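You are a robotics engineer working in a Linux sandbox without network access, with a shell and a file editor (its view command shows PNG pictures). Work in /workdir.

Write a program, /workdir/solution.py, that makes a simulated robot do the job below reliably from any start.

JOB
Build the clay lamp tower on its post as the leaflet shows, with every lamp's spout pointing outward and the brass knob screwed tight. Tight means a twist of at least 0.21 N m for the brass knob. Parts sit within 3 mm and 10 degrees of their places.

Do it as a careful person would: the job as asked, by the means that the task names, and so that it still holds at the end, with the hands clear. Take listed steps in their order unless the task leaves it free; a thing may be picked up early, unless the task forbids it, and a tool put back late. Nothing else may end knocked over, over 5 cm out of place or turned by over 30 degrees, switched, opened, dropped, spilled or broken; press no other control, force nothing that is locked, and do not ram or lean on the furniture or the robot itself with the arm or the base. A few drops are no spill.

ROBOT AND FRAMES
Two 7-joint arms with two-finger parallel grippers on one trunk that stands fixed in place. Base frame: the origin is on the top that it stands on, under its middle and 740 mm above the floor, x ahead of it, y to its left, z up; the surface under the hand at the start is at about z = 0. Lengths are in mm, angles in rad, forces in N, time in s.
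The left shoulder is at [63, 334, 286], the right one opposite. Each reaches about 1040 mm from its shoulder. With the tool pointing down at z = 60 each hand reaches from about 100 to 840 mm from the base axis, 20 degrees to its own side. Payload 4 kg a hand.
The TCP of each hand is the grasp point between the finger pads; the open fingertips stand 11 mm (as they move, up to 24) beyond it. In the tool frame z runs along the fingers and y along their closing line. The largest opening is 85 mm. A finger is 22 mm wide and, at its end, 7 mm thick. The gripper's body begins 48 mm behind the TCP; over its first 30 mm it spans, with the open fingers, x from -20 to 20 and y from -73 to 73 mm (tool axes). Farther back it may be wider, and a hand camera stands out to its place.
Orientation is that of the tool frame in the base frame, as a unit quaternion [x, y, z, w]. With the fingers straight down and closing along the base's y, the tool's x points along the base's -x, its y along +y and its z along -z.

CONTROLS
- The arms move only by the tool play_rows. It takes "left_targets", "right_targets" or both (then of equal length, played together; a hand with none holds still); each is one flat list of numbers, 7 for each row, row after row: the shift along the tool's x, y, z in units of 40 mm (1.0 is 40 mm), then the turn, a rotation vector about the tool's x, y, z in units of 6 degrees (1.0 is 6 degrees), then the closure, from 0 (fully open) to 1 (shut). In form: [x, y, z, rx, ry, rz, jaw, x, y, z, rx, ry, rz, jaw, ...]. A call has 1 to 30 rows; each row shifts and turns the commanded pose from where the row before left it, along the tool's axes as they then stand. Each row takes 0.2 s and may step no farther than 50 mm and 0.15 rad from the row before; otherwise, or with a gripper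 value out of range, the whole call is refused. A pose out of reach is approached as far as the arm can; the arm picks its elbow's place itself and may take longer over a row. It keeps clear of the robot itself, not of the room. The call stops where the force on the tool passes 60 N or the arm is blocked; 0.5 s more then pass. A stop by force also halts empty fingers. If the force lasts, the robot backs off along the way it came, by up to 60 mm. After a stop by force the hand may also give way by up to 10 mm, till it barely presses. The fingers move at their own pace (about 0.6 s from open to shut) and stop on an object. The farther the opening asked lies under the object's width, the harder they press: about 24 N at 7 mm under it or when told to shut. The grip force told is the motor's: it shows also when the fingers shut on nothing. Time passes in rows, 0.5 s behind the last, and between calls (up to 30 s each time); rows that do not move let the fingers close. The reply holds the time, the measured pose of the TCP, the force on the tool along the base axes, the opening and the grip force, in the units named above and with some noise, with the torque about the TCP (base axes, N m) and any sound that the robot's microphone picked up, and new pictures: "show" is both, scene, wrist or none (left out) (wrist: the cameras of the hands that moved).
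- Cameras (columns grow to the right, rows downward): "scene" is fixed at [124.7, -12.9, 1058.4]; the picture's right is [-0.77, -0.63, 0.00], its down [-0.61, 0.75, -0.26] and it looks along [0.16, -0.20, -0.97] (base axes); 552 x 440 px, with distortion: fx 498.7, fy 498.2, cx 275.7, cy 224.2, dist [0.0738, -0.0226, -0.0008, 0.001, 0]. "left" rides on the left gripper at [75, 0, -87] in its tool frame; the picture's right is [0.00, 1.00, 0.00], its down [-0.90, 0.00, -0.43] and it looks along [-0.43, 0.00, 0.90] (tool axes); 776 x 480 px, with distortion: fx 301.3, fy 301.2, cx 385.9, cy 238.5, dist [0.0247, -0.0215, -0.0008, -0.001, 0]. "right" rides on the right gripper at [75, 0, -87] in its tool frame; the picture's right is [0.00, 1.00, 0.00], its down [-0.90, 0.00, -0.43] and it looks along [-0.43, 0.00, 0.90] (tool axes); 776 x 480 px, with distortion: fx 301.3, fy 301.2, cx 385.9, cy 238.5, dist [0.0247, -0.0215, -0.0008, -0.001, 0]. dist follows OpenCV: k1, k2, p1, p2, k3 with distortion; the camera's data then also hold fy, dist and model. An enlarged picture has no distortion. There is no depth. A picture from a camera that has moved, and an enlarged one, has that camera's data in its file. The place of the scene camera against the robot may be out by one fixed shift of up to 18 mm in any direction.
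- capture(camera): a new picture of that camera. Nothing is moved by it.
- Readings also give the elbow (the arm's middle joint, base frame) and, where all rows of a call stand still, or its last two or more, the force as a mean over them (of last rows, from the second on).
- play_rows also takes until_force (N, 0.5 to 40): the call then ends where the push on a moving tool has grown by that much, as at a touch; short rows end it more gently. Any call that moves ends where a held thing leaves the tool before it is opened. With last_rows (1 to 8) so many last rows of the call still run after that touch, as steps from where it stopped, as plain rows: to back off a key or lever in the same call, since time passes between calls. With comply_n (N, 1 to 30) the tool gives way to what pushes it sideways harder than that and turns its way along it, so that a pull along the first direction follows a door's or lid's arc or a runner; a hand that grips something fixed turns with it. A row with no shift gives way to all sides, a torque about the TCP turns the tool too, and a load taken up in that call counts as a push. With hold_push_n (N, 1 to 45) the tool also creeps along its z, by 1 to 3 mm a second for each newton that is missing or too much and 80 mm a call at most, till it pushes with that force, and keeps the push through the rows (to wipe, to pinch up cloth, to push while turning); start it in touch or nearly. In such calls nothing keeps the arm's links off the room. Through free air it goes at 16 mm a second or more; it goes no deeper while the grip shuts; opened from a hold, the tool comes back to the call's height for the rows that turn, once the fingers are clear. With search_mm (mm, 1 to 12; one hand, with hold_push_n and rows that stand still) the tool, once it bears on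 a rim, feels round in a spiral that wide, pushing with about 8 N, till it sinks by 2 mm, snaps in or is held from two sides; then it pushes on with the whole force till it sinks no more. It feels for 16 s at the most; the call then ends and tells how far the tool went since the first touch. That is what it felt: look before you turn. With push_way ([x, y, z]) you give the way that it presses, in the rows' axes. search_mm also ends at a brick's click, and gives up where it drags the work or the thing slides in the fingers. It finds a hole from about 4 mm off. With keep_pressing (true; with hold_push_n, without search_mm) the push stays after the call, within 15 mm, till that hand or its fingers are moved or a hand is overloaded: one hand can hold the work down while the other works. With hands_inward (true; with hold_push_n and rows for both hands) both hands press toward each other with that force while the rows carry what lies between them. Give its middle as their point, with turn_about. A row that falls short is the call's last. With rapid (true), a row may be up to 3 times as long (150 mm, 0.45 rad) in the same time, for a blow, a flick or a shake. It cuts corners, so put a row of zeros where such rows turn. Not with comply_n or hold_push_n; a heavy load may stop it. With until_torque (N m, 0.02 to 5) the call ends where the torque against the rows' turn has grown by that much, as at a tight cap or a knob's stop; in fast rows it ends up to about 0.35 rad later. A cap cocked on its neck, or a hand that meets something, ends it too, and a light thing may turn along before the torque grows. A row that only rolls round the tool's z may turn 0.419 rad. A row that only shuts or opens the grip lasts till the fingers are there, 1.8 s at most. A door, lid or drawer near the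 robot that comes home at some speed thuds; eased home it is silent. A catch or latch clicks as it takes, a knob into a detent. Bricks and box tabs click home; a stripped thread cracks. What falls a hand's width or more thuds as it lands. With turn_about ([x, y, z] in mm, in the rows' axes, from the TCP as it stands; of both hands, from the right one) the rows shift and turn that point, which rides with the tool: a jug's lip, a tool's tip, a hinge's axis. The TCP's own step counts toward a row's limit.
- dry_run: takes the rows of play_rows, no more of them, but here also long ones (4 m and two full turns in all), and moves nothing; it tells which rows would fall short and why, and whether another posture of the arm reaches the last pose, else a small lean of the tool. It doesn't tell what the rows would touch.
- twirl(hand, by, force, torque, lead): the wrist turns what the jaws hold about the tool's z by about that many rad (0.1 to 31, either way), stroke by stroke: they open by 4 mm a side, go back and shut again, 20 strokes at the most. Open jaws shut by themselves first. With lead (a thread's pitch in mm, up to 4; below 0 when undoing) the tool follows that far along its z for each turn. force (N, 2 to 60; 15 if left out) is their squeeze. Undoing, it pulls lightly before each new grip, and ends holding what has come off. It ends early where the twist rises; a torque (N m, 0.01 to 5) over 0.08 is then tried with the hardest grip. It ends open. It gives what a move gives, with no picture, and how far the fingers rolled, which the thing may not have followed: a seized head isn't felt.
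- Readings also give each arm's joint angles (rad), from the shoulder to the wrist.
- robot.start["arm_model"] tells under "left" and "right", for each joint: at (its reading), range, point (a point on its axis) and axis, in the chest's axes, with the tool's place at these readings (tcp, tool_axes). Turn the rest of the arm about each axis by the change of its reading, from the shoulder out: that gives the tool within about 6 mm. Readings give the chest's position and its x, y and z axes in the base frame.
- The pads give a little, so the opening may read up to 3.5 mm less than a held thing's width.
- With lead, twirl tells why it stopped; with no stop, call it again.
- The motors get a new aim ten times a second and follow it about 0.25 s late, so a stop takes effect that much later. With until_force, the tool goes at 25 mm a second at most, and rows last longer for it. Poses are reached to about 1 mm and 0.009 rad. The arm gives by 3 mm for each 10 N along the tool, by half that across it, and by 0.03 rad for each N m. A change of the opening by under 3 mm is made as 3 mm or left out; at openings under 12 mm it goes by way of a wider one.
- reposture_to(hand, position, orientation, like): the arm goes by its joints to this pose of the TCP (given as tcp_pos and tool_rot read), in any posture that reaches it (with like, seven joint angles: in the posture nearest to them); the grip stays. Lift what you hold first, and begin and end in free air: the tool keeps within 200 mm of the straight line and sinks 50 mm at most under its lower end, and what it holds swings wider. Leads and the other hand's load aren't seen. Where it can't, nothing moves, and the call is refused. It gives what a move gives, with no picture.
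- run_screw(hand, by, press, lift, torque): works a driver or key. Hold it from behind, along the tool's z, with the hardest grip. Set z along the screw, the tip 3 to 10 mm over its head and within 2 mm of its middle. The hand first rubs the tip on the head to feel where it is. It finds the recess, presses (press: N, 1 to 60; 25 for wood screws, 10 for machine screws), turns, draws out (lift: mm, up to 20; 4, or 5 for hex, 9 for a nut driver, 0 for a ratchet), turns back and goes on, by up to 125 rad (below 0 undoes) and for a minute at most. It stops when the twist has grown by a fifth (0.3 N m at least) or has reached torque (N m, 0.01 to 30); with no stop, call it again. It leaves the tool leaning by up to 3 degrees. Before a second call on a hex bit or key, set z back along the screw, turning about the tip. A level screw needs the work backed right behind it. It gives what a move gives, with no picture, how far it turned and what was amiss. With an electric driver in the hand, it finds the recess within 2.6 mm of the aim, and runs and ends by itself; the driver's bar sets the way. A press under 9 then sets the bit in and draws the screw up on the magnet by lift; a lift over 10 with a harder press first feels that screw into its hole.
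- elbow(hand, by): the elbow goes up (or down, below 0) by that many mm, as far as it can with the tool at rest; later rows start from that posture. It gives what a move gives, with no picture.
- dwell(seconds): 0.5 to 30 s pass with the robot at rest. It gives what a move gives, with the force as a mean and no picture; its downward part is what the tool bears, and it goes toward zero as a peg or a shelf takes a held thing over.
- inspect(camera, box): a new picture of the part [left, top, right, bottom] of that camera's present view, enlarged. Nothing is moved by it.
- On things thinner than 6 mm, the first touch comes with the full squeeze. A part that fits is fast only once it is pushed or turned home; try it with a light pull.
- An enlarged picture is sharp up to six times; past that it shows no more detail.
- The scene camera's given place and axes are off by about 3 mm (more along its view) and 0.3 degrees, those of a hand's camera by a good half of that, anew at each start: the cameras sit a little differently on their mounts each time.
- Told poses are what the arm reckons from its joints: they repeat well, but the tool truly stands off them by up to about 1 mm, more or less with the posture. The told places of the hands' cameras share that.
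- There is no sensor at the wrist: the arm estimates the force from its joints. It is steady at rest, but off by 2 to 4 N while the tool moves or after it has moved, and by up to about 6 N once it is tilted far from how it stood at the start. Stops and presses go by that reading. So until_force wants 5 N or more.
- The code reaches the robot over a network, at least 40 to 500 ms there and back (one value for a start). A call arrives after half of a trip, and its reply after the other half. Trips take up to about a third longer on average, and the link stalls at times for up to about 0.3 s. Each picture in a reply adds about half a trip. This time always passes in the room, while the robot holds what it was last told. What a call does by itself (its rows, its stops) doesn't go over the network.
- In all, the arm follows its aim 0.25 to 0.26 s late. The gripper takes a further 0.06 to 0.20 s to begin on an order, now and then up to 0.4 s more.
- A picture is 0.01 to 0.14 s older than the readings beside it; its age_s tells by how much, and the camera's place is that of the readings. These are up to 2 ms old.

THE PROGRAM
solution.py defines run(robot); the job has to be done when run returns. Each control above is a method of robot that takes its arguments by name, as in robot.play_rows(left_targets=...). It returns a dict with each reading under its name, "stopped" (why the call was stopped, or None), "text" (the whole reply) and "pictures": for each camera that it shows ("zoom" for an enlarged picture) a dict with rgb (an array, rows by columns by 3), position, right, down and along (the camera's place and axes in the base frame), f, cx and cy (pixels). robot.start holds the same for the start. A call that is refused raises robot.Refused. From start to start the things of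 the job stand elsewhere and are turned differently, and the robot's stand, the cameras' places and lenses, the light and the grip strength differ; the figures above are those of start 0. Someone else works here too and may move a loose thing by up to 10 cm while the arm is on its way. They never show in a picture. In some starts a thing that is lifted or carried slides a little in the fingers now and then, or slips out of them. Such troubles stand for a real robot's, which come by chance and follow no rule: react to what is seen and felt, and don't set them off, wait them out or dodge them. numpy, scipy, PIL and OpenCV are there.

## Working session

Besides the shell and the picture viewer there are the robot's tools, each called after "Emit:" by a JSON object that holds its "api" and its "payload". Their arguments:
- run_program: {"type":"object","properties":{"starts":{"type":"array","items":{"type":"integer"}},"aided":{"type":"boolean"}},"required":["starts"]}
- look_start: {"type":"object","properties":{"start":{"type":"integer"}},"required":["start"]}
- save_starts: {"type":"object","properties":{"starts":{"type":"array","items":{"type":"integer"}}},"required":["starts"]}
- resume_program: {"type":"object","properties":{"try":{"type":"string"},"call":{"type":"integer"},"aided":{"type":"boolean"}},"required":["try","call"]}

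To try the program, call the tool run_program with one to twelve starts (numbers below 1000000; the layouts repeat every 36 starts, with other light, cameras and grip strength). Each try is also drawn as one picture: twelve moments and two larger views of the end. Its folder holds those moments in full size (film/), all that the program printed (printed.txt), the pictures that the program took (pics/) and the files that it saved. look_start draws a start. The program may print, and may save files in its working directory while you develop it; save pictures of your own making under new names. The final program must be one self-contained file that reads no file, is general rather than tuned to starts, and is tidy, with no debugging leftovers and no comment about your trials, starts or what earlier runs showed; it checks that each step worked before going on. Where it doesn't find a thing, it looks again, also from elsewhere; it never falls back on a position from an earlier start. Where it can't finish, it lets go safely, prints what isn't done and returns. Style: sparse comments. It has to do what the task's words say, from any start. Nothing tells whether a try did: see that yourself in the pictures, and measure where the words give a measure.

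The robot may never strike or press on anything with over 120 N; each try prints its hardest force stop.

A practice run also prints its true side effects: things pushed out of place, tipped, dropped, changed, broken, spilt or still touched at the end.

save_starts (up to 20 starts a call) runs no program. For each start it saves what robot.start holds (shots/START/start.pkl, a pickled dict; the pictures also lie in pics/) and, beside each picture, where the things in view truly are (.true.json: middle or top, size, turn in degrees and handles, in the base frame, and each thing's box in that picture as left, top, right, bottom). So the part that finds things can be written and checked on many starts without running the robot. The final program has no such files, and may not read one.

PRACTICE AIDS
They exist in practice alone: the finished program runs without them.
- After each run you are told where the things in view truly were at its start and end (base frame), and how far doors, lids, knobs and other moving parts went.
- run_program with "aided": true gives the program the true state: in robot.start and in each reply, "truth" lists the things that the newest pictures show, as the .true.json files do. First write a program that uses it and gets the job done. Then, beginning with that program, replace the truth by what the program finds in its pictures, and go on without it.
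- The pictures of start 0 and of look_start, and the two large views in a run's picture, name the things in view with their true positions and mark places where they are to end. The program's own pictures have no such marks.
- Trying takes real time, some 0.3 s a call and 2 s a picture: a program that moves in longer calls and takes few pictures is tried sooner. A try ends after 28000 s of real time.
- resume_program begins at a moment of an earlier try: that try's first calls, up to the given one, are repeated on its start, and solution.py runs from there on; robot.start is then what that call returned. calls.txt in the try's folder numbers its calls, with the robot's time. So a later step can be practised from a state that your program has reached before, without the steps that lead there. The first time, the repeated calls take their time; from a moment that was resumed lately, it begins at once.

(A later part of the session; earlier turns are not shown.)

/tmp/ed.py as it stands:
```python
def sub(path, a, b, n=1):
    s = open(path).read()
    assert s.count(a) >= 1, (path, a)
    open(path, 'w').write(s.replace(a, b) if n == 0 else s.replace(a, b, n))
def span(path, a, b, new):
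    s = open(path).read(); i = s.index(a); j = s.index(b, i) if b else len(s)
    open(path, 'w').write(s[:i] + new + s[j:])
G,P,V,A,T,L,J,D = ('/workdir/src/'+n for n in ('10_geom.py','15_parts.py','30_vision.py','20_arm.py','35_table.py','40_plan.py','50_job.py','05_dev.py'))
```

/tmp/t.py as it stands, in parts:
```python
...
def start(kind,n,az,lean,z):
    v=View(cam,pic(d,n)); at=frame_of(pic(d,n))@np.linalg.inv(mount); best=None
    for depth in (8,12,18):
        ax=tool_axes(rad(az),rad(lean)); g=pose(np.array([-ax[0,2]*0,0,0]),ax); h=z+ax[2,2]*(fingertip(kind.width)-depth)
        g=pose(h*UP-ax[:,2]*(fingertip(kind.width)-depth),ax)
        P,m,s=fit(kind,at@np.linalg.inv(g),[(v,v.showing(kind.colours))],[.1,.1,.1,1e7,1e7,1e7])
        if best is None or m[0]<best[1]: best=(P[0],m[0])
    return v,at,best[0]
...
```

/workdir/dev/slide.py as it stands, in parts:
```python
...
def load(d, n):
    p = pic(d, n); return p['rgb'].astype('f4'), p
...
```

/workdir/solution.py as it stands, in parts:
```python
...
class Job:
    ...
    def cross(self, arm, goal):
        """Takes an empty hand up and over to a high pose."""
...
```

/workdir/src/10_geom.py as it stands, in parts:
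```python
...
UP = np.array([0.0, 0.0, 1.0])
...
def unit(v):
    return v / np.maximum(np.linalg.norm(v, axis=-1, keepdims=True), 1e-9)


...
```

```bash
cd /workdir && cat src/50_job.py
```

```text
# ---------------------------------------------------------------- the job

HIGH, STAND_OFF, KNOB_REST, SEATED, GUARD = 325.0, 70.0, 183.0, 3.5, 9.0
OFFSETS = np.array([(x, y, z) for x in range(-200, 201, 50) for y in range(-200, 201, 50) for z in (0, 50) if np.hypot(x, y) < 230], float)


class Job:
    def __init__(self, robot):
        self.robot, self.table = robot, Table()
        self.arms = [Arm(robot, hand) for hand in ("left", "right")]
        self.active, self.centre = None, (self.arms[0].at[:2, 3] + self.arms[1].at[:2, 3]) / 2
        self.stack, self.done, self.post_heading = FOOT.height, [], 0.0

    def other(self, arm):
        return self.arms[arm is self.arms[0]]

    def room(self, arm, without=None):
        return Room(self.table, arm, self.other(arm), without or arm.held)

    # ------------------------------------------------------------ looking

    def post_at(self, arm, ahead, aside):
        """A pose high over the work, with the hand straight down and the camera ahead."""
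        point = np.array([np.clip(self.centre[0], 300, 400) + ahead, self.centre[1] + arm.side * aside]) - arm.base
        return pose([*(arm.base + unit(point) * np.clip(np.linalg.norm(point), 200, 570)), HIGH], tool_axes(0.0))

    def cross(self, arm, goal):
        """Takes an empty hand up and over to a high pose."""
        arm.rise(HOVER)
        for height in np.linspace(HIGH, HOVER, 3):
            routes = Routes(arm, arm.joints, shifted(arm.at, UP * (height - arm.at[2, 3])), goal[None])
            path = routes.paths[0, :Routes.ACROSS]
            if np.isfinite(routes.cost[0]) and arm.can_follow(path):
                return arm.go(path)
        note("   reposture", arm.hand, arm.joints, arm.at[:3, 3], goal[:3, 3], routes.cost)  # dev
        arm.move(shifted(arm.at, UP * (HIGH - arm.at[2, 3])), 25)
        arm.read(self.robot.reposture_to(hand=arm.hand, position=goal[:3, 3].tolist(), like=[0, 0.3, 0, 1.6, 0, 1.2, 0],
                                         orientation=Rotation.from_matrix(goal[:3, :3]).as_quat().tolist()))

    def park(self, arm):
        if apart(arm.at, self.post_at(arm, -80, 390)) > 10:
            self.cross(arm, self.post_at(arm, -80, 390))
            arm.read(self.robot.elbow(hand=arm.hand, by=200))

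    def begin(self):
        """Turns the cameras to the work and finds its middle."""
        for arm in self.arms:
            arm.rise(HIGH)
        for arm in self.arms:
            arm.pictures = [self.robot.start["pictures"][arm.hand], arm.picture()]
            self.cross(arm, pose([400, arm.at[1, 3], HIGH], tool_axes(0.0)))
            arm.read(self.robot.elbow(hand=arm.hand, by=200))
            arm.pictures.append(arm.picture())
            arm.camera = Camera(arm.pictures)
        views = [View(arm.camera, picture) for arm in self.arms for picture in arm.pictures[1:]]
        for self.centre, _ in spots(FOOT, mosaic([(view, view.showing(FOOT.colours)) for view in views], 15), 1):
            note("centre", self.centre)  # dev

    def survey(self, shift=0.0):
        """Pictures the whole table and finds every loose part anew."""
        for arm in sorted(self.arms, key=lambda arm: -arm.side * (arm.at[1, 3] - self.centre[1])):
            arm.set_jaw(FULL_OPENING)
            self.park(arm)
        views = []
        for arm in self.arms:
            pictures = []
            for ahead, aside in ((130, 390), (130, 110), (-80, 110), (-80, 390)):
                self.cross(arm, self.post_at(arm, ahead + shift, aside - abs(shift)))
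                pictures.append(arm.picture())
            if not self.table.things:
                arm.camera = Camera(arm.pictures + pictures)
            views += [View(arm.camera, picture) for picture in pictures]
            self.park(arm)
        self.active, self.table.things = None, [thing for thing in self.table.things if thing.placed and self.done]
        if self.done:
            self.table.find_tower(views)
        self.table.find(views)
        self.table.chart(views)
        report(self, views)  # dev
        if not self.table.all(FOOT):
            raise Trouble("the foot was not found")

    def study(self, arm, thing, count):
        """Enlarged views of a thing from places near the hand where the fingers and their load don't hide it."""
        wide, room, start, views = arm.view(), self.room(arm), arm.at, []
        free = (~(wide.hidden | wide.cover(arm.held.pieces if arm.held else ()))).astype(np.float32)
        points = thing.pieces[:, ::4].reshape(-1, 3)
        score = np.nan_to_num(sample(free, wide.project(points - OFFSETS[:, None])[0])).mean(1)
        sight = thing.middle - wide.frame[:3, 3] - OFFSETS
        score -= np.linalg.norm(OFFSETS * [1, 1, 3], axis=1) / 2000 + 0.6 * (1 + unit(sight)[:, 2])
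        goals, shape = shifted(np.broadcast_to(start, (len(OFFSETS), 4, 4)), OFFSETS), hand_shape(arm.jaw - PLAY)
        for _ in range(count):
            paths = between(arm.at, goals, 6)
            cost, _, places = strain(arm, arm.joints, paths)
            for i in np.argsort(0.1 * cost - score)[:np.isfinite(cost).sum()]:
                if room.clear(paths[i], places[i], shape) and arm.can_follow(paths[i]):
                    arm.go(goals[i])
                    score += np.minimum(np.linalg.norm((OFFSETS - OFFSETS[i])[:, :2], axis=1), 150) / 400
                    note("   look", thing.kind.name, OFFSETS[i])  # dev
                    break
            views.append(arm.view(thing))
        return views

    def settle(self, thing, views):
        """Stands an upright part exactly on the board or the table."""
        level = self.table.level[cells(thing.pose[:3, 3])]
        if tilt(thing.pose) < 0.01 and abs(thing.pose[2, 3] - level) < 4:
            frame = shifted(thing.pose, UP * (level - thing.pose[2, 3]))
            thing.pose = fit(thing.kind, frame, self.table.sights(thing, views), UPRIGHT * [1, 1, 1e11, 1, 1, 1], (4, 3, 3))[0][0]

    def look_down(self, point, distances):
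        """Brings either camera over the point, or short of it by one of the distances."""
        goals = pose([0, 0, HOVER], tool_axes(AZIMUTHS, 0.3))
        goals[:, :2, 3] = point[:2] - (goals @ self.arms[0].mount)[:, :2, 3]
        goals = np.concatenate([shifted(goals, -distance * unit(goals[:, :3, 0] * [1, 1, 0])) for distance in distances])
        return self.reach(goals, FULL_OPENING - PLAY)[0]

    def examine(self, thing):
        """Finds out closely how a loose part lies."""
        views = self.study(self.look_down(thing.middle, (0, 120)), thing, 2)
        thing.pose, misfit, seen = locate(thing.kind, thing.middle, heading(thing.pose), self.table.sights(thing, views))
        self.settle(thing, views)
        check(self, "examine", thing, misfit, seen, views)  # dev
        if misfit > 1.2 or seen < 20:
            raise Trouble(f"the {thing.kind.name} is not where it was")

    def confirm(self, arm, thing):
        """Makes sure that the part still lies before the fingers; gives the view and the pose that it shows."""
        view = arm.view(thing)
        sights = self.table.sights(thing, [view])
        frame, misfit, seen = best_of(*fit(thing.kind, thing.pose, sights, [3, 3, 100, 1e9, 1e9, 2e4], (8, 6, 4, 3)))
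        check(self, "confirm d%s r%s" % change(thing.pose, frame, arm.at[:3, :3]), Thing(thing.kind, frame, [thing]), misfit, seen, [view])  # dev
        if seen > 8 and (misfit > 1.4 or apart(frame, thing.pose) > 4):
            raise Trouble(f"the {thing.kind.name} has been moved")
        return view, frame

    def follow(self, arm):
        """Finds out how the part sits in the fingers by now; tells whether that could be seen."""
        thing = arm.held
        if not arm.holds():
            raise Trouble(f"the {thing.kind.name} is not in the fingers")
        view = arm.view(thing)
        frame, match = arm.imprint.follow(view, thing.pose)
        followed(self, arm, view, frame, match)  # dev
        if match > 0.35:
            arm.grip, thing.pose = np.linalg.inv(arm.at) @ frame, frame
        return match > 0.35

    # ------------------------------------------------------------ the tower

    @property
    def top(self):
        """The highest part of the tower that stands out enough to be measured."""
        return [thing for thing in self.table.all(FOOT) + self.done if thing.kind in (FOOT, *TIERS)][-1]

    @property
    def post(self):
        return self.table.all(POST)[0]

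    def measure_tower(self, arm, count):
        """Finds the tower closely by its top part and the lamps on that."""
        top = joined([self.top] + [lamp for lamp in self.done if lamp.kind in LAMPS and lamp.pose[2, 3] > self.top.pose[2, 3]])
        views = self.study(arm, top, count)
        frame, misfit, seen = best_of(*fit(top.kind, top.pose, self.table.sights(top, views), ON_LEVEL))
        check(self, "tower d%s r%.1f" % ((frame - top.pose)[:3, 3], np.degrees(wrap(heading(frame) - heading(top.pose)))), Thing(top.kind, frame, top.parts), misfit, seen, views)  # dev
        if misfit > 1.3 or seen < 20:
            raise Trouble("the tower is not where it was")
        self.table.move_tower(top, frame)

    def measure_post(self):
        """Finds the heading of the square post from straight above."""
        arm = self.look_down(self.post.middle, (0,))
        self.measure_tower(arm, 1)
        goal = shifted(arm.at, (self.post.pose - arm.at @ arm.mount @ pose(arm.camera.offset))[:3, 3] * [1, 1, 0])
        arm.go([goal, shifted(goal, UP * (235 - goal[2, 3]))])
        view = arm.view(self.post)
        square, clearness = view.square_near(self.post.pose[:3, 3] + UP * POST_TOP, 9)
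        post_truth(self, view, square, clearness)  # dev
        if clearness < 1.3:
            raise Trouble("the post's square was not made out")
        self.post_heading = heading(square)

    def seats(self, kind):
        """All the poses in which the part would be in its place."""
        top = self.top
        if kind in LAMPS:
            rings = top.pose @ pose([[*seat, RING_TOP - PEG] for seat in top.kind.seats], spin(np.arctan2(*top.kind.seats.T[::-1])))
            return np.array([ring for ring in rings if all(apart(ring, thing.pose) > 25 for thing in self.done if thing.kind is kind)])
        bearings = self.post_heading + np.arange(4) * np.pi / 2 if kind in TIERS else np.arange(12) * np.pi / 6
        seats = pose([*self.post.pose[:2, 3], KNOB_REST if kind is KNOB else self.stack], spin(bearings))
        return seats if kind.flip is None else np.concatenate([seats, seats @ kind.flip])

    def accept(self, thing):
        """Counts the part as built in if it sits in one of its places."""
        seats = self.seats(thing.kind)
        seat, frame = seats[apart(seats, thing.pose).argmin()], thing.kind.plain(thing.pose)
        askew = abs(wrap(heading(frame) - heading(seat))) if thing.kind in LAMPS else 0
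        if apart(frame, seat) < 4 and max(askew, tilt(frame)) < rad(7):
            thing.pose, thing.placed = pose(seat[:3, 3], spin(heading(frame))), True
            self.done.append(thing)
            self.stack += thing.kind.height * (thing.kind not in LAMPS)
        return thing.placed

    def verify(self, arm, thing):
        """Looks at a part that has just been let go. A bead, which does not show against the clay, was felt going home."""
        if thing.kind.flip is None:
            views = self.study(arm, thing, 1)
            frame, misfit, seen = best_of(*fit(thing.kind, thing.pose, self.table.sights(thing, views), [0.05, 0.05, 3, 3e3, 3e3, 2]))
            check(self, "verify d%s r%s" % change(thing.pose, frame, np.eye(3)), Thing(thing.kind, frame, thing.parts), misfit, seen, views)  # dev
            if misfit > 1.2:
                return False
            thing.pose = frame
        return self.accept(thing)

    # ------------------------------------------------------------ handling

    def take_over(self, arm):
        if self.active is not arm and self.active:
            self.park(self.active)
        self.active = arm

    def reach(self, goals, width, without=None):
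        """Brings either empty hand over one of the tool poses."""
        def effort(arm):
            return awkward(arm, goals).min() + np.linalg.norm(goals[0, :2, 3] - arm.base) / 500 + 0.5 * (arm is not self.active)

        for arm in sorted(self.arms, key=effort):
            self.take_over(arm)
            found = plan_reach(arm, self.room(arm, without), goals, width)
            if found:
                arm.set_jaw(width + PLAY)
                arm.go(found[1])
                return arm, found[0]
        raise Trouble("no arm gets there")

    def rests(self, thing, lean):
        """For each of a few free spots near the work, the poses in which the part would lie there."""
        heights, radius = stamp(self.table.ground, self.table.pieces(thing)), np.abs(thing.kind.pieces[..., :2]).max()
        flat = (heights == self.table.level) & (cv2.morphologyEx(heights, cv2.MORPH_GRADIENT, disc(2)) == 0)
        space = cv2.distanceTransform(flat.astype(np.uint8), cv2.DIST_L2, 5) * CELL - radius
        home = np.array([np.clip(self.centre[0], 330, 380), self.centre[1] + np.copysign(220, thing.pose[1, 3] - self.centre[1])])
        score = np.where(space > 6, np.minimum(space, 40) - np.linalg.norm(CELLS - home, axis=-1) / 10, -np.inf)
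        frames = pose(axes=spin(np.arange(8) * np.pi / 4)[:, None] @ turn([0, lean, 0]) @ spin(np.arange(4 if lean else 1) * np.pi / 2))
        frames = frames.reshape(-1, 4, 4)
        frames = shifted(frames, -apply(frames, thing.kind.pieces.reshape(-1, 3))[..., 2].min(1)[:, None] * UP)
        if thing.kind.flip is not None and not lean:
            frames = np.concatenate([frames, frames @ thing.kind.flip])
        for _ in range(4):
            cell = np.unravel_index(score.argmax(), score.shape)
            if np.isfinite(score[cell]):
                yield shifted(frames, np.r_[CELLS[cell], heights[cell]])
                score[np.linalg.norm(CELLS - CELLS[cell], axis=-1) < 130] = -np.inf

    def choose(self, thing):
        """A plan to pick the part up: for its place if that can be done at one go, else to set it down better."""
        for parked in (False, True):
            if parked:
                self.take_over(None)
            rooms = [self.room(arm, thing) for arm in self.arms]
            plan = plan_fetch(self.arms, rooms, thing, self.seats(thing.kind), self.active)
            if plan and (parked or plan[0] < 6):
                return plan
        for lean in thing.kind.rests[:2]:
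            for rests in self.rests(thing, lean):
                note("   via a rest", lean, rests[0, :3, 3])  # dev
                plan = plan_fetch(self.arms, rooms, thing, rests, self.active)
                if plan:
                    return plan
        raise Trouble(f"there is no way to take the {thing.kind.name}")

    def fetch(self, thing):
        kind, (cost, arm, grip, path) = thing.kind, self.choose(thing)
        note("plan", kind.name, arm.hand, "cost %.1f" % cost, describe(thing, grip))  # dev
        self.take_over(arm)
        arm.set_jaw(kind.width + PLAY)
        arm.go(path)
        goal = thing.pose @ grip
        arm.go(shifted(goal, UP * STAND_OFF), 30)
        self.confirm(arm, thing)
        arm.go(shifted(goal, UP * 45), 15)
        if not arm.move(goal, 5, until_force=GUARD) and arm.at[2, 3] > goal[2, 3] + 2:
            raise Trouble(f"the fingers met something on the way to the {kind.name}")
        view, thing.pose = self.confirm(arm, thing)
        arm.imprint, arm.origin = Imprint(view, thing, arm.at), thing.pose
        imprinted(arm, view, thing)  # dev
        arm.set_jaw(kind.width - 8)
        note("   gripped", arm.opening, arm.squeeze, arm.at[:3, 3] - goal[:3, 3], arm.force)  # dev
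        if abs(arm.opening - kind.width) > 5 or arm.squeeze < 5:
            raise Trouble(f"the fingers missed the {kind.name}")
        arm.held, arm.grip = thing, np.linalg.inv(arm.at) @ thing.pose
        arm.grip[1, 3] -= apply(arm.grip, np.mean(kind.band) * UP[None])[0, 1]
        arm.go(shifted(arm.at, UP * 20), 8)
        arm.rise(HOVER)
        return arm

    def aim_for(self, arm, targets):
        """Carries the part over the best of the targets and tells which that is."""
        found = plan_reach(arm, self.room(arm), targets @ np.linalg.inv(arm.grip), arm.held.kind.width)
        if found:
            arm.go(found[1])
            return found[0]

    def release(self, arm):
        thing, arm.held = arm.held, None
        arm.set_jaw(thing.kind.width + PLAY)
        arm.go(shifted(arm.at, UP * 25), 8)
        arm.rise(HOVER)

    def lower(self, arm, target, entry, press, searches=0):
        """Lowers the part to the target, whose mouth lies `entry` higher; tells by how much it stopped short."""
        goal = target @ np.linalg.inv(arm.grip)
        for height, step in ((entry + 30, 30), (entry + 14, 8), (entry + 6, 4)):
            if arm.at[2, 3] > goal[2, 3] + height:
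                arm.go(shifted(goal, UP * height), step)
        note("   over the mouth", arm.at[:3, 3] - goal[:3, 3], np.degrees(turn_of(arm.at[:3, :3] @ goal[:3, :3].T)), arm.force)  # dev
        for search in range(searches + 1):
            if search:
                goal = shifted(goal, arm.feel_for_hole() * [1, 1, 0])
                note("   searched", arm.at[:3, 3] - (target @ np.linalg.inv(arm.grip))[:3, 3], arm.force)  # dev
            for height, step in ((entry - 3, 2), (5, 5), (-press, 1.5)):
                if arm.at[2, 3] > goal[2, 3] + height + 1 and not arm.move(shifted(goal, UP * height), step, until_force=GUARD):
                    break
            note("   lowered", arm.at[:3, 3] - goal[:3, 3], np.degrees(turn_of(arm.at[:3, :3] @ goal[:3, :3].T)), arm.force, arm.opening)  # dev
            short = arm.at[2, 3] - goal[2, 3]
            if short < SEATED or short > entry + 4 or not arm.holds():
                break
        return short

    def deliver(self, arm):
        """Puts the held part in its place and lets go; tells whether it came to that."""
        thing, kind = arm.held, arm.held.kind
        for attempt in range(3):
            if self.aim_for(arm, self.seats(kind)) is None:
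                return False
            self.measure_tower(arm, 1 if kind in LAMPS else 2)
            for _ in range(3):
                index, before = self.aim_for(arm, self.seats(kind)), thing.pose
                if index is None or not self.follow(arm):
                    return False
                if abs(tilt(thing.pose) - tilt(before)) < rad(3):
                    break
            seat = self.seats(kind)[index]
            entry = PEG if kind in LAMPS else STUD_TIP - kind.plain(seat)[2, 3]
            short = self.lower(arm, seat, entry, 0 if kind in (*LAMPS, KNOB) else 3, kind in (*TIERS, KNOB))
            if not arm.holds():
                raise Trouble(f"the {kind.name} left the fingers")
            if short < SEATED:
                self.release(arm)
                thing.pose = kind.plain(seat)
                return True
            arm.rise(HOVER)
        return False

    def set_down(self, arm):
        """Puts the held part on a free spot, upright if it can, or else back where it lay."""
        thing = arm.held
        for rests in [rests for lean in thing.kind.rests[:2] for rests in self.rests(thing, lean)] + [arm.origin[None]]:
            index = self.aim_for(arm, rests)
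            if index is not None:
                self.follow(arm)
                self.lower(arm, rests[index], 8, 1)
                return self.release(arm)
        raise Trouble(f"there is no place to set the {thing.kind.name} down")

    def recover(self):
        """Sets down what is still held and takes the hands up."""
        for arm in self.arms:
            arm.read(self.robot.dwell(seconds=0.5))
            if arm.holds():
                arm.rise(HOVER)
                self.set_down(arm)
            arm.held = None
            if arm.at[2, 3] < HOVER - 3:
                arm.set_jaw(min(max(arm.jaw, arm.opening + PLAY), FULL_OPENING))
                arm.rise(HOVER)

    def add(self, kind):
        """Builds in one part of that kind; of several, the one that lies worst goes first."""
        for attempt in range(4):
            loose = [thing for thing in self.table.all(kind) if not thing.placed]
            if not loose:
                raise Trouble(f"no {kind.name} was found")
            if kind in TIERS:
                self.measure_post()
            thing = max(loose, key=lambda thing: tilt(thing.pose) + 4 * (thing.middle[2] > 45))
            self.examine(thing)
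            if self.accept(thing):
                return
            arm = self.fetch(thing)
            if not self.deliver(arm):
                self.set_down(arm)
            elif self.verify(arm, thing):
                return
        raise Trouble(f"the {kind.name} would not go into its place")

    def tighten(self):
        knob = self.done[-1]
        over = lambda: pose([*self.post.pose[:2, 3], self.stack - KNOB.height + 8 + fingertip(KNOB.width)], tool_axes(AZIMUTHS))
        arm, index = self.reach(over(), KNOB.width, knob)
        self.measure_tower(arm, 2)
        arm, index = self.reach(over(), KNOB.width, knob)
        goal = over()[index]
        arm.go(shifted(goal, UP * 45), 15)
        if not arm.move(goal, 4, until_force=GUARD):
            raise Trouble("the fingers met something on the way to the knob")
        for _ in range(6):
            reply = arm.read(self.robot.twirl(hand=arm.hand, by=31, force=15, torque=0.32, lead=1.0))
            note("   twirl", reply["stopped"], arm.at[:3, 3] - goal[:3, 3], arm.opening, arm.force, arm.torque, reply["text"].split("chest axes")[-1].split("\n", 1)[-1].replace("\n", "; "))  # dev
            if "torque" in (reply["stopped"] or ""):
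                break
        else:
            raise Trouble("the knob did not get tight")
        arm.jaw = KNOB.width + PLAY
        arm.go(shifted(arm.at, UP * 25), 8)
        arm.rise(HOVER)
        views = self.study(arm, knob, 2)
        frame, misfit, seen = best_of(*fit(KNOB, knob.pose, self.table.sights(knob, views), UPRIGHT))
        check(self, "tight %s" % frame[:3, 3], Thing(KNOB, frame, knob.parts), misfit, seen, views)  # dev

    def insist(self, step, *arguments):
        """Does a step; after trouble it tidies up, looks at the whole table again and starts the step anew."""
        for attempt in range(5):
            try:
                if attempt:
                    self.recover()
                    self.survey((-40, 0, 40)[attempt % 3])
                return step(*arguments)
            except (Trouble, self.robot.Refused) as trouble:
                print(f"Trouble: {trouble}")
                note("TROUBLE", trouble)  # dev
                failure = trouble
        raise failure

    def build(self):
        self.begin()
        self.insist(self.survey)
        for kind in STEPS:
            self.insist(self.add, kind)
            note("DONE", kind.name, "real %.0f" % (time.time() - _state["t0"]))  # dev
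        self.insist(self.tighten)
        self.take_over(None)


def run(robot):
    robot = watch(robot)  # dev
    job = Job(robot)
    job.build()
```

```bash
cd /workdir && ls runs && ls /tmp/ed.py dev; nproc; free -g; tail -30 runs/011_start5/log.txt; ls runs/011_start5 runs/011_start5/film; tail -20 runs/011_start5/calls.txt
```

```text
002_start1
004_start14
005_start35
006_start35
007_start3
008_start0
008_start15
008_start16
008_start22
008_start24
008_start28
008_start31
008_start33
008_start34
008_start35
008_start5
008_start8
009_start0
010_start0
010_start3
010_start35
011_start0
011_start14
011_start22
011_start3
011_start35
011_start5
/tmp/ed.py

dev:
col.py
data.py
e1.py
e2.py
e3.py
e4.py
kin_test.py
lib.py
mon.sh
ov.py
rim.py
slide.py
tips.py
tips2.py
viz.py
vt1.py
vt2.py
vt3.py
vt4.py
vt5.py
vt6.py
xlib.py
2
               total        used        free      shared  buff/cache   available
Mem:               3           0           3           0           0           3
Swap:              0           0           0
   16 centre [324. 198.]
   23    stopped: the arm was blocked (upper arm on something outside); the co [ 265.4 -170.5  319.7] [-1.4  0.  -2. ] 85.2
   23 TROUBLE the right arm did not get where it was sent
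   26    stopped: the arm was blocked (upper arm on something outside); the co [ 260.9 -174.9  317.4] [0.2 1.3 0.3] 85.2
   26 TROUBLE the right arm did not get where it was sent
   30    stopped: the arm was blocked (upper arm on something outside); the co [ 257.3 -177.9  313.5] [1.3 2.1 0.1] 85.2
   30 TROUBLE the right arm did not get where it was sent
   34    stopped: the arm was blocked (upper arm on something outside); the co [ 254.7 -180.6  311.8] [ 0.7  1.9 -0.2] 85.2
   34 TROUBLE the right arm did not get where it was sent
   37    stopped: the arm was blocked (upper arm on something outside); the co [ 252.3 -182.8  309.7] [ 0.5  1.3 -0.5] 85.2
   37 TROUBLE the right arm did not get where it was sent
runs/011_start5:
calls.txt
film
film.png
log.txt
pics
printed.txt
solution.py

runs/011_start5/film:
00_0s.png
01_7s.png
02_7s.png
03_15s.png
04_20s.png
05_20s.png
06_25s.png
07_25s.png
08_31s.png
09_36s.png
10_36s.png
11_37s.png
13 19.1 s play_rows
14 20.2 s elbow
15 20.4 s dry_run
16 22.6 s play_rows
17 23.8 s dwell
18 25.1 s dwell
19 25.3 s dry_run
20 26.3 s play_rows
21 27.5 s dwell
22 28.7 s dwell
23 28.9 s dry_run
24 29.9 s play_rows
25 31.1 s dwell
26 32.4 s dwell
27 32.6 s dry_run
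28 33.6 s play_rows
29 34.8 s dwell
30 36.0 s dwell
31 36.2 s dry_run
32 37.2 s play_rows
```

View /workdir/runs/011_start5/film.png

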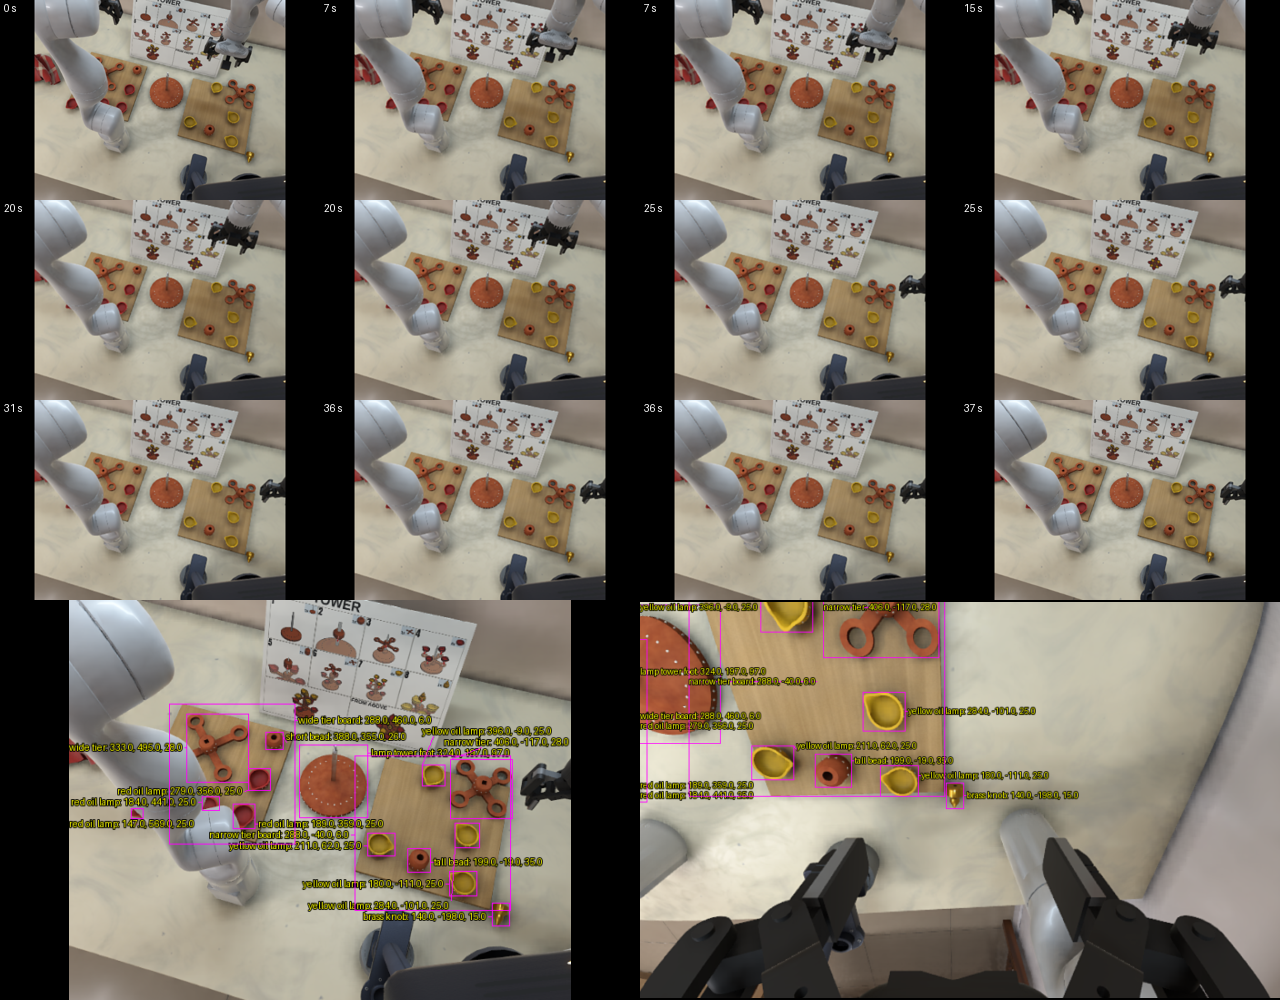

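```bash
cd /workdir && cat /tmp/ed.py; cat dev/lib.py; cat runs/011_start5/calls.txt | head -20; cat runs/011_start5/printed.txt | head; grep -n -B12 -A3 "upper arm" runs/011_start22/log.txt | head -60
```

```text
def sub(path, a, b, n=1):
    s = open(path).read()
    assert s.count(a) >= 1, (path, a)
    open(path, 'w').write(s.replace(a, b) if n == 0 else s.replace(a, b, n))
def span(path, a, b, new):
    s = open(path).read(); i = s.index(a); j = s.index(b, i) if b else len(s)
    open(path, 'w').write(s[:i] + new + s[j:])
G,P,V,A,T,L,J,D = ('/workdir/src/'+n for n in ('10_geom.py','15_parts.py','30_vision.py','20_arm.py','35_table.py','40_plan.py','50_job.py','05_dev.py'))
import sys, re, glob, json; sys.path.insert(0,'/workdir/dev')
exec(open('/workdir/solution.py').read().replace('open("log.txt", "w", buffering=1)','open("/dev/null","w")'))
from data import pic
def cameras(d):
    fs = sorted(glob.glob(d + '/pics/0[0-3]*_*.png')); out = {}
    for hand in ('left', 'right'):
        ps = []
        for f in [f for f in fs if hand in f][:7]:
            p = json.load(open(f[:-3] + 'json')); p['rgb'] = cv2.imread(f)[:, :, ::-1].copy(); ps.append(p)
        out[hand] = Camera(ps)
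    return out
1 1.2 s play_rows
2 1.4 s capture
3 1.8 s dry_run
4 7.3 s play_rows
5 8.3 s elbow
6 8.5 s capture
7 8.9 s capture
8 9.2 s dry_run
9 14.7 s play_rows
10 16.1 s elbow
11 16.3 s capture
12 16.9 s dry_run
13 19.1 s play_rows
14 20.2 s elbow
15 20.4 s dry_run
16 22.6 s play_rows
17 23.8 s dwell
18 25.1 s dwell
19 25.3 s dry_run
20 26.3 s play_rows
Trouble: the right arm did not get where it was sent
Trouble: the right arm did not get where it was sent
Trouble: the right arm did not get where it was sent
Trouble: the right arm did not get where it was sent
Trouble: the right arm did not get where it was sent
Traceback (most recent call last):
110-  374    look red lamp [0. 0. 0.]
111-  375    look red lamp [-150.    0.    0.]
112-  375    examine red lamp m0.52 n68 err [1.6 0.1 0.4] tilt 51/49 dyaw 0.0 #336
113-  380    via a rest 0.0 [384. 358.  12.]
114-  380    via a rest 0.0 [174. 330.   0.]
115-  380    via a rest 0.0 [234. 144.   0.]
116-  380    via a rest 0.0 [174. 460.   0.]
117-  380    via a rest 0.8726646259971648 [384.  358.   20.6]
118-  380    via a rest 0.8726646259971648 [174.  330.    8.6]
119-  380    via a rest 0.8726646259971648 [234.  144.    8.6]
120-  380    via a rest 0.8726646259971648 [174.  460.    8.6]
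121-  380 TROUBLE there is no way to take the red lamp
122:  408    stopped: the arm was blocked (upper arm on something outside); the co [ 281.9 -235.4  323.9] [1.1 1.  0.7] 85.3
123-  408 TROUBLE the right arm did not get where it was sent
124:  411    stopped: the arm was blocked (upper arm on something outside); the co [ 309.  -264.1  325.1] [ 1.4 -1.4  0.5] 85.3
125-  411 TROUBLE the right arm did not get where it was sent
```

```bash
cd /workdir && cat > /tmp/probe.py <<'EOF'

def run(robot):
    job = Job.__new__(Job)
    s = robot.start
    for k in s:
        if 'joint' in k or 'elbow' in k or 'tcp' in k: print(k, s[k])
    import pickle
    st = pickle.load(open('/workdir/shots/5/start.pkl','rb')) if False else None
    def look(p, d):
        d = unit(np.array(d, float)); x = unit(np.cross(np.cross(d, UP), d)); y = np.cross(d, x)
        R = np.column_stack([x, y, d])
        try:
            r = robot.reposture_to(hand='left', position=list(map(float, p)), orientation=Rotation.from_matrix(R).as_quat().tolist())
            robot.capture(camera='left'); print('ok', p)
        except robot.Refused as e: print(e)
    look([400, 250, 450], [-0.2, -1, 0.3])
    look([450, 100, 600], [-0.3, -1, 0.5])
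    look([250, 100, 600], [0.0, -1, 0.5])
EOF
cat src/10_geom.py > solution.py; sed 's/    job = Job.__new__(Job)//' /tmp/probe.py >> solution.py
```

```text
(no output)
```

Emit:
{"api": "resume_program", "payload": {"try": "011_start5", "call": 16}}

```text
start 5: the program ran to its end; ended at 23 s after 3 calls; force stops 0; side effects: none; picture: runs/012_start5/film.png
truly, at the start (base frame, mm): lamp tower foot middle [324.0, 197.0, 97.0], turned -177.0 degrees; short bead middle [388.0, 355.0, 26.0], turned -90.0 degrees; wide tier middle [333.0, 495.0, 28.0], turned -45.0 degrees; red oil lamp middle [189.0, 359.0, 25.0], turned -75.0 degrees; red oil lamp middle [184.0, 441.0, 25.0], turned -110.0 degrees; red oil lamp middle [147.0, 569.0, 25.0], turned -121.0 degrees; red oil lamp middle [279.0, 356.0, 25.0], turned -100.0 degrees; tall bead middle [199.0, -19.0, 35.0], turned 99.0 degrees; narrow tier middle [406.0, -117.0, 28.0], turned -89.0 degrees; yellow oil lamp middle [211.0, 62.0, 25.0], turned 0.0 degrees; yellow oil lamp middle [396.0, -9.0, 25.0], turned -106.0 degrees; yellow oil lamp middle [180.0, -111.0, 25.0], turned 166.0 degrees; yellow oil lamp middle [284.0, -101.0, 25.0], turned 142.0 degrees; brass knob middle [140.0, -198.0, 15.0], turned -92.0 degrees; narrow tier board middle [288.0, -40.0, 6.0], turned -90.0 degrees; leaflet middle [558.0, 210.0, 133.0], turned -90.0 degrees
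truly, at the end (base frame, mm): lamp tower foot middle [324.0, 197.0, 97.0], turned -177.0 degrees; short bead middle [388.0, 355.0, 26.0], turned -90.0 degrees; wide tier middle [333.0, 495.0, 28.0], turned -45.0 degrees; red oil lamp middle [189.0, 359.0, 25.0], turned -75.0 degrees; red oil lamp middle [184.0, 441.0, 25.0], turned -110.0 degrees; red oil lamp middle [147.0, 569.0, 25.0], turned -121.0 degrees; red oil lamp middle [279.0, 356.0, 25.0], turned -100.0 degrees; tall bead middle [199.0, -19.0, 35.0], turned 99.0 degrees; narrow tier middle [406.0, -117.0, 28.0], turned -89.0 degrees; yellow oil lamp middle [211.0, 62.0, 25.0], turned 0.0 degrees; yellow oil lamp middle [396.0, -9.0, 25.0], turned -106.0 degrees; yellow oil lamp middle [180.0, -111.0, 25.0], turned 166.0 degrees; yellow oil lamp middle [284.0, -101.0, 25.0], turned 142.0 degrees; brass knob middle [140.0, -198.0, 15.0], turned -92.0 degrees; narrow tier board middle [288.0, -40.0, 6.0], turned -90.0 degrees; wide tier board middle [288.0, 460.0, 6.0], turned -90.0 degrees
left_tcp_pos [244.6, 588.2, 324.9]
left_joint angles [-0.522, 0.019, 0.442, 1.784, -0.005, 1.344, 0.965]
left_elbow [67.1, 341.1, 706.1]
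right_tcp_pos [265.4, -170.4, 319.7]
right_joint angles [1.127, -0.119, 0.407, 1.922, 0.058, 1.344, -0.742]
right_elbow [44.8, -374.8, 704.1]
right joints allow a turn about the tool's z of [2.269, -5.236]
it found no way there; nothing moved
it found no way there; nothing moved
it found no way there; nothing moved
```

```bash
cd /workdir && cat > solution.py <<'EOF'
def run(robot):
    robot.play_rows(right_targets=[0.5,-0.3,-0.3,0,0,0,0]*8)
    r = robot.play_rows(right_targets=[0,0,0,-1,0,0,0]*14, show='wrist'); print(r['text'][:900])
    r = robot.play_rows(right_targets=[0,0,0,0,0,2,0]*8, show='wrist'); print(r['stopped'])
    r = robot.play_rows(right_targets=[0,0,0,0,0,-2,0]*16, show='wrist'); print(r['stopped'])
EOF
```

```text
(no output)
```

Emit:
{"api": "resume_program", "payload": {"try": "011_start5", "call": 16}}

```text
start 5: the program ran to its end; ended at 34 s after 4 calls; force stops 0; side effects: none; picture: runs/013_start5/film.png
truly, at the start (base frame, mm): lamp tower foot middle [324.0, 197.0, 97.0], turned -177.0 degrees; short bead middle [388.0, 355.0, 26.0], turned -90.0 degrees; wide tier middle [333.0, 495.0, 28.0], turned -45.0 degrees; red oil lamp middle [189.0, 359.0, 25.0], turned -75.0 degrees; red oil lamp middle [184.0, 441.0, 25.0], turned -110.0 degrees; red oil lamp middle [147.0, 569.0, 25.0], turned -121.0 degrees; red oil lamp middle [279.0, 356.0, 25.0], turned -100.0 degrees; tall bead middle [199.0, -19.0, 35.0], turned 99.0 degrees; narrow tier middle [406.0, -117.0, 28.0], turned -89.0 degrees; yellow oil lamp middle [211.0, 62.0, 25.0], turned 0.0 degrees; yellow oil lamp middle [396.0, -9.0, 25.0], turned -106.0 degrees; yellow oil lamp middle [180.0, -111.0, 25.0], turned 166.0 degrees; yellow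 oil lamp middle [284.0, -101.0, 25.0], turned 142.0 degrees; brass knob middle [140.0, -198.0, 15.0], turned -92.0 degrees; narrow tier board middle [288.0, -40.0, 6.0], turned -90.0 degrees; leaflet middle [558.0, 210.0, 133.0], turned -90.0 degrees
truly, at the end (base frame, mm): lamp tower foot middle [324.0, 197.0, 97.0], turned -177.0 degrees; short bead middle [388.0, 355.0, 26.0], turned -90.0 degrees; wide tier middle [333.0, 495.0, 28.0], turned -45.0 degrees; red oil lamp middle [189.0, 359.0, 25.0], turned -75.0 degrees; red oil lamp middle [184.0, 441.0, 25.0], turned -110.0 degrees; red oil lamp middle [147.0, 569.0, 25.0], turned -121.0 degrees; red oil lamp middle [279.0, 356.0, 25.0], turned -100.0 degrees; tall bead middle [199.0, -19.0, 35.0], turned 99.0 degrees; narrow tier middle [406.0, -117.0, 28.0], turned -89.0 degrees; yellow oil lamp middle [211.0, 62.0, 25.0], turned 0.0 degrees; yellow oil lamp middle [396.0, -9.0, 25.0], turned -106.0 degrees; yellow oil lamp middle [180.0, -111.0, 25.0], turned 166.0 degrees; yellow oil lamp middle [284.0, -101.0, 25.0], turned 142.0 degrees; brass knob middle [140.0, -198.0, 15.0], turned -92.0 degrees; wide tier board middle [288.0, 460.0, 6.0], turned -90.0 degrees; cloth middle [276.0, 802.0, 26.0], its own corners [[272.0, 803.0, 1.0], [232.0, 895.0, 10.0], [225.0, 753.0, 16.0], [220.0, 699.0, 1.0]], 20% lying open
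time: 27.1
left_tcp_pos: [244.4, 588.6, 325.0]
left_tool_rot: [1.0, 0.001, -0.002, 0.001]
left_wrist_force: [-0.8, 0.8, -2.0]
left_torque: [-0.1, -0.23, -0.06]
left_opening: 85.2
left_finger_force: 0.1
left_joint angles: [-0.524, 0.021, 0.443, 1.784, -0.007, 1.344, 0.965]
left_elbow: [67.1, 341.1, 706.1]
right_tcp_pos: [425.6, -73.7, 414.0]
right_tool_rot: [0.965, -0.001, 0.001, 0.261]
right_wrist_force: [2.2, 1.0, 0.6]
right_torque: [0.05, 0.36, -0.25]
right_opening: 85.2
right_finger_force: 0.0
right_joint angles: [1.175, 0.674, 0.86, 0.824, -0.009, 2.051, -0.387]
right_elbow: [170.1, -86.8, 612.0]
right hand out of reach, approached as far as the arm can: row 6 (row 6: joint 6 at its end (1 is at the shoulder); short by 0.0 mm and 0.087 rad)
right joints allow a turn about the tool's z of: [2.618, -3.491]
chest position: [0.0, -0.1, 285.8]
chest axes: [[1.0, 0.0, 0.0], [0.0, 1.0, 0.0]
None
None
```

```bash
cd /workdir && ls runs/013_start5/pics; python3 -c "
import cv2,glob,numpy as np
fs=sorted(glob.glob('runs/013_start5/pics/*right.png'))[-3:]
cv2.imwrite('my/a.png',np.vstack([np.hstack([cv2.imread(f) for f in fs[:2]]),np.hstack([cv2.imread(fs[2]),cv2.imread(fs[2])*0])]))
import json
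for f in fs: print(json.load(open(f[:-3]+'json')))
"
```

```text
023_right.json
023_right.png
025_right.json
025_right.png
026_right.json
026_right.png
{'position': [499.8, -29.3, 490.2], 'right': [-0.0001, -0.8646, 0.5024], 'down': [-0.9027, 0.2163, 0.3719], 'along': [-0.4302, -0.4534, -0.7805], 'f': 301.3, 'cx': 385.9, 'cy': 238.5, 'fy': 301.2, 'dist': [0.0247, -0.0215, -0.0008, -0.001, 0], 'model': 'radial', 'age_s': 0.015}
{'position': [417.2, -94.6, 527.1], 'right': [-0.9947, 0.0868, -0.0543], 'down': [0.0909, 0.993, -0.0752], 'along': [0.0474, -0.0797, -0.9957], 'f': 301.3, 'cx': 385.9, 'cy': 238.5, 'fy': 301.2, 'dist': [0.0247, -0.0215, -0.0008, -0.001, 0], 'model': 'radial', 'age_s': 0.031}
{'position': [416.5, 35.1, 452.9], 'right': [0.994, 0.0981, -0.0485], 'down': [0.0956, -0.5641, 0.8202], 'along': [0.0531, -0.82, -0.5701], 'f': 301.3, 'cx': 385.9, 'cy': 238.5, 'fy': 301.2, 'dist': [0.0247, -0.0215, -0.0008, -0.001, 0], 'model': 'radial', 'age_s': 0.043}
```

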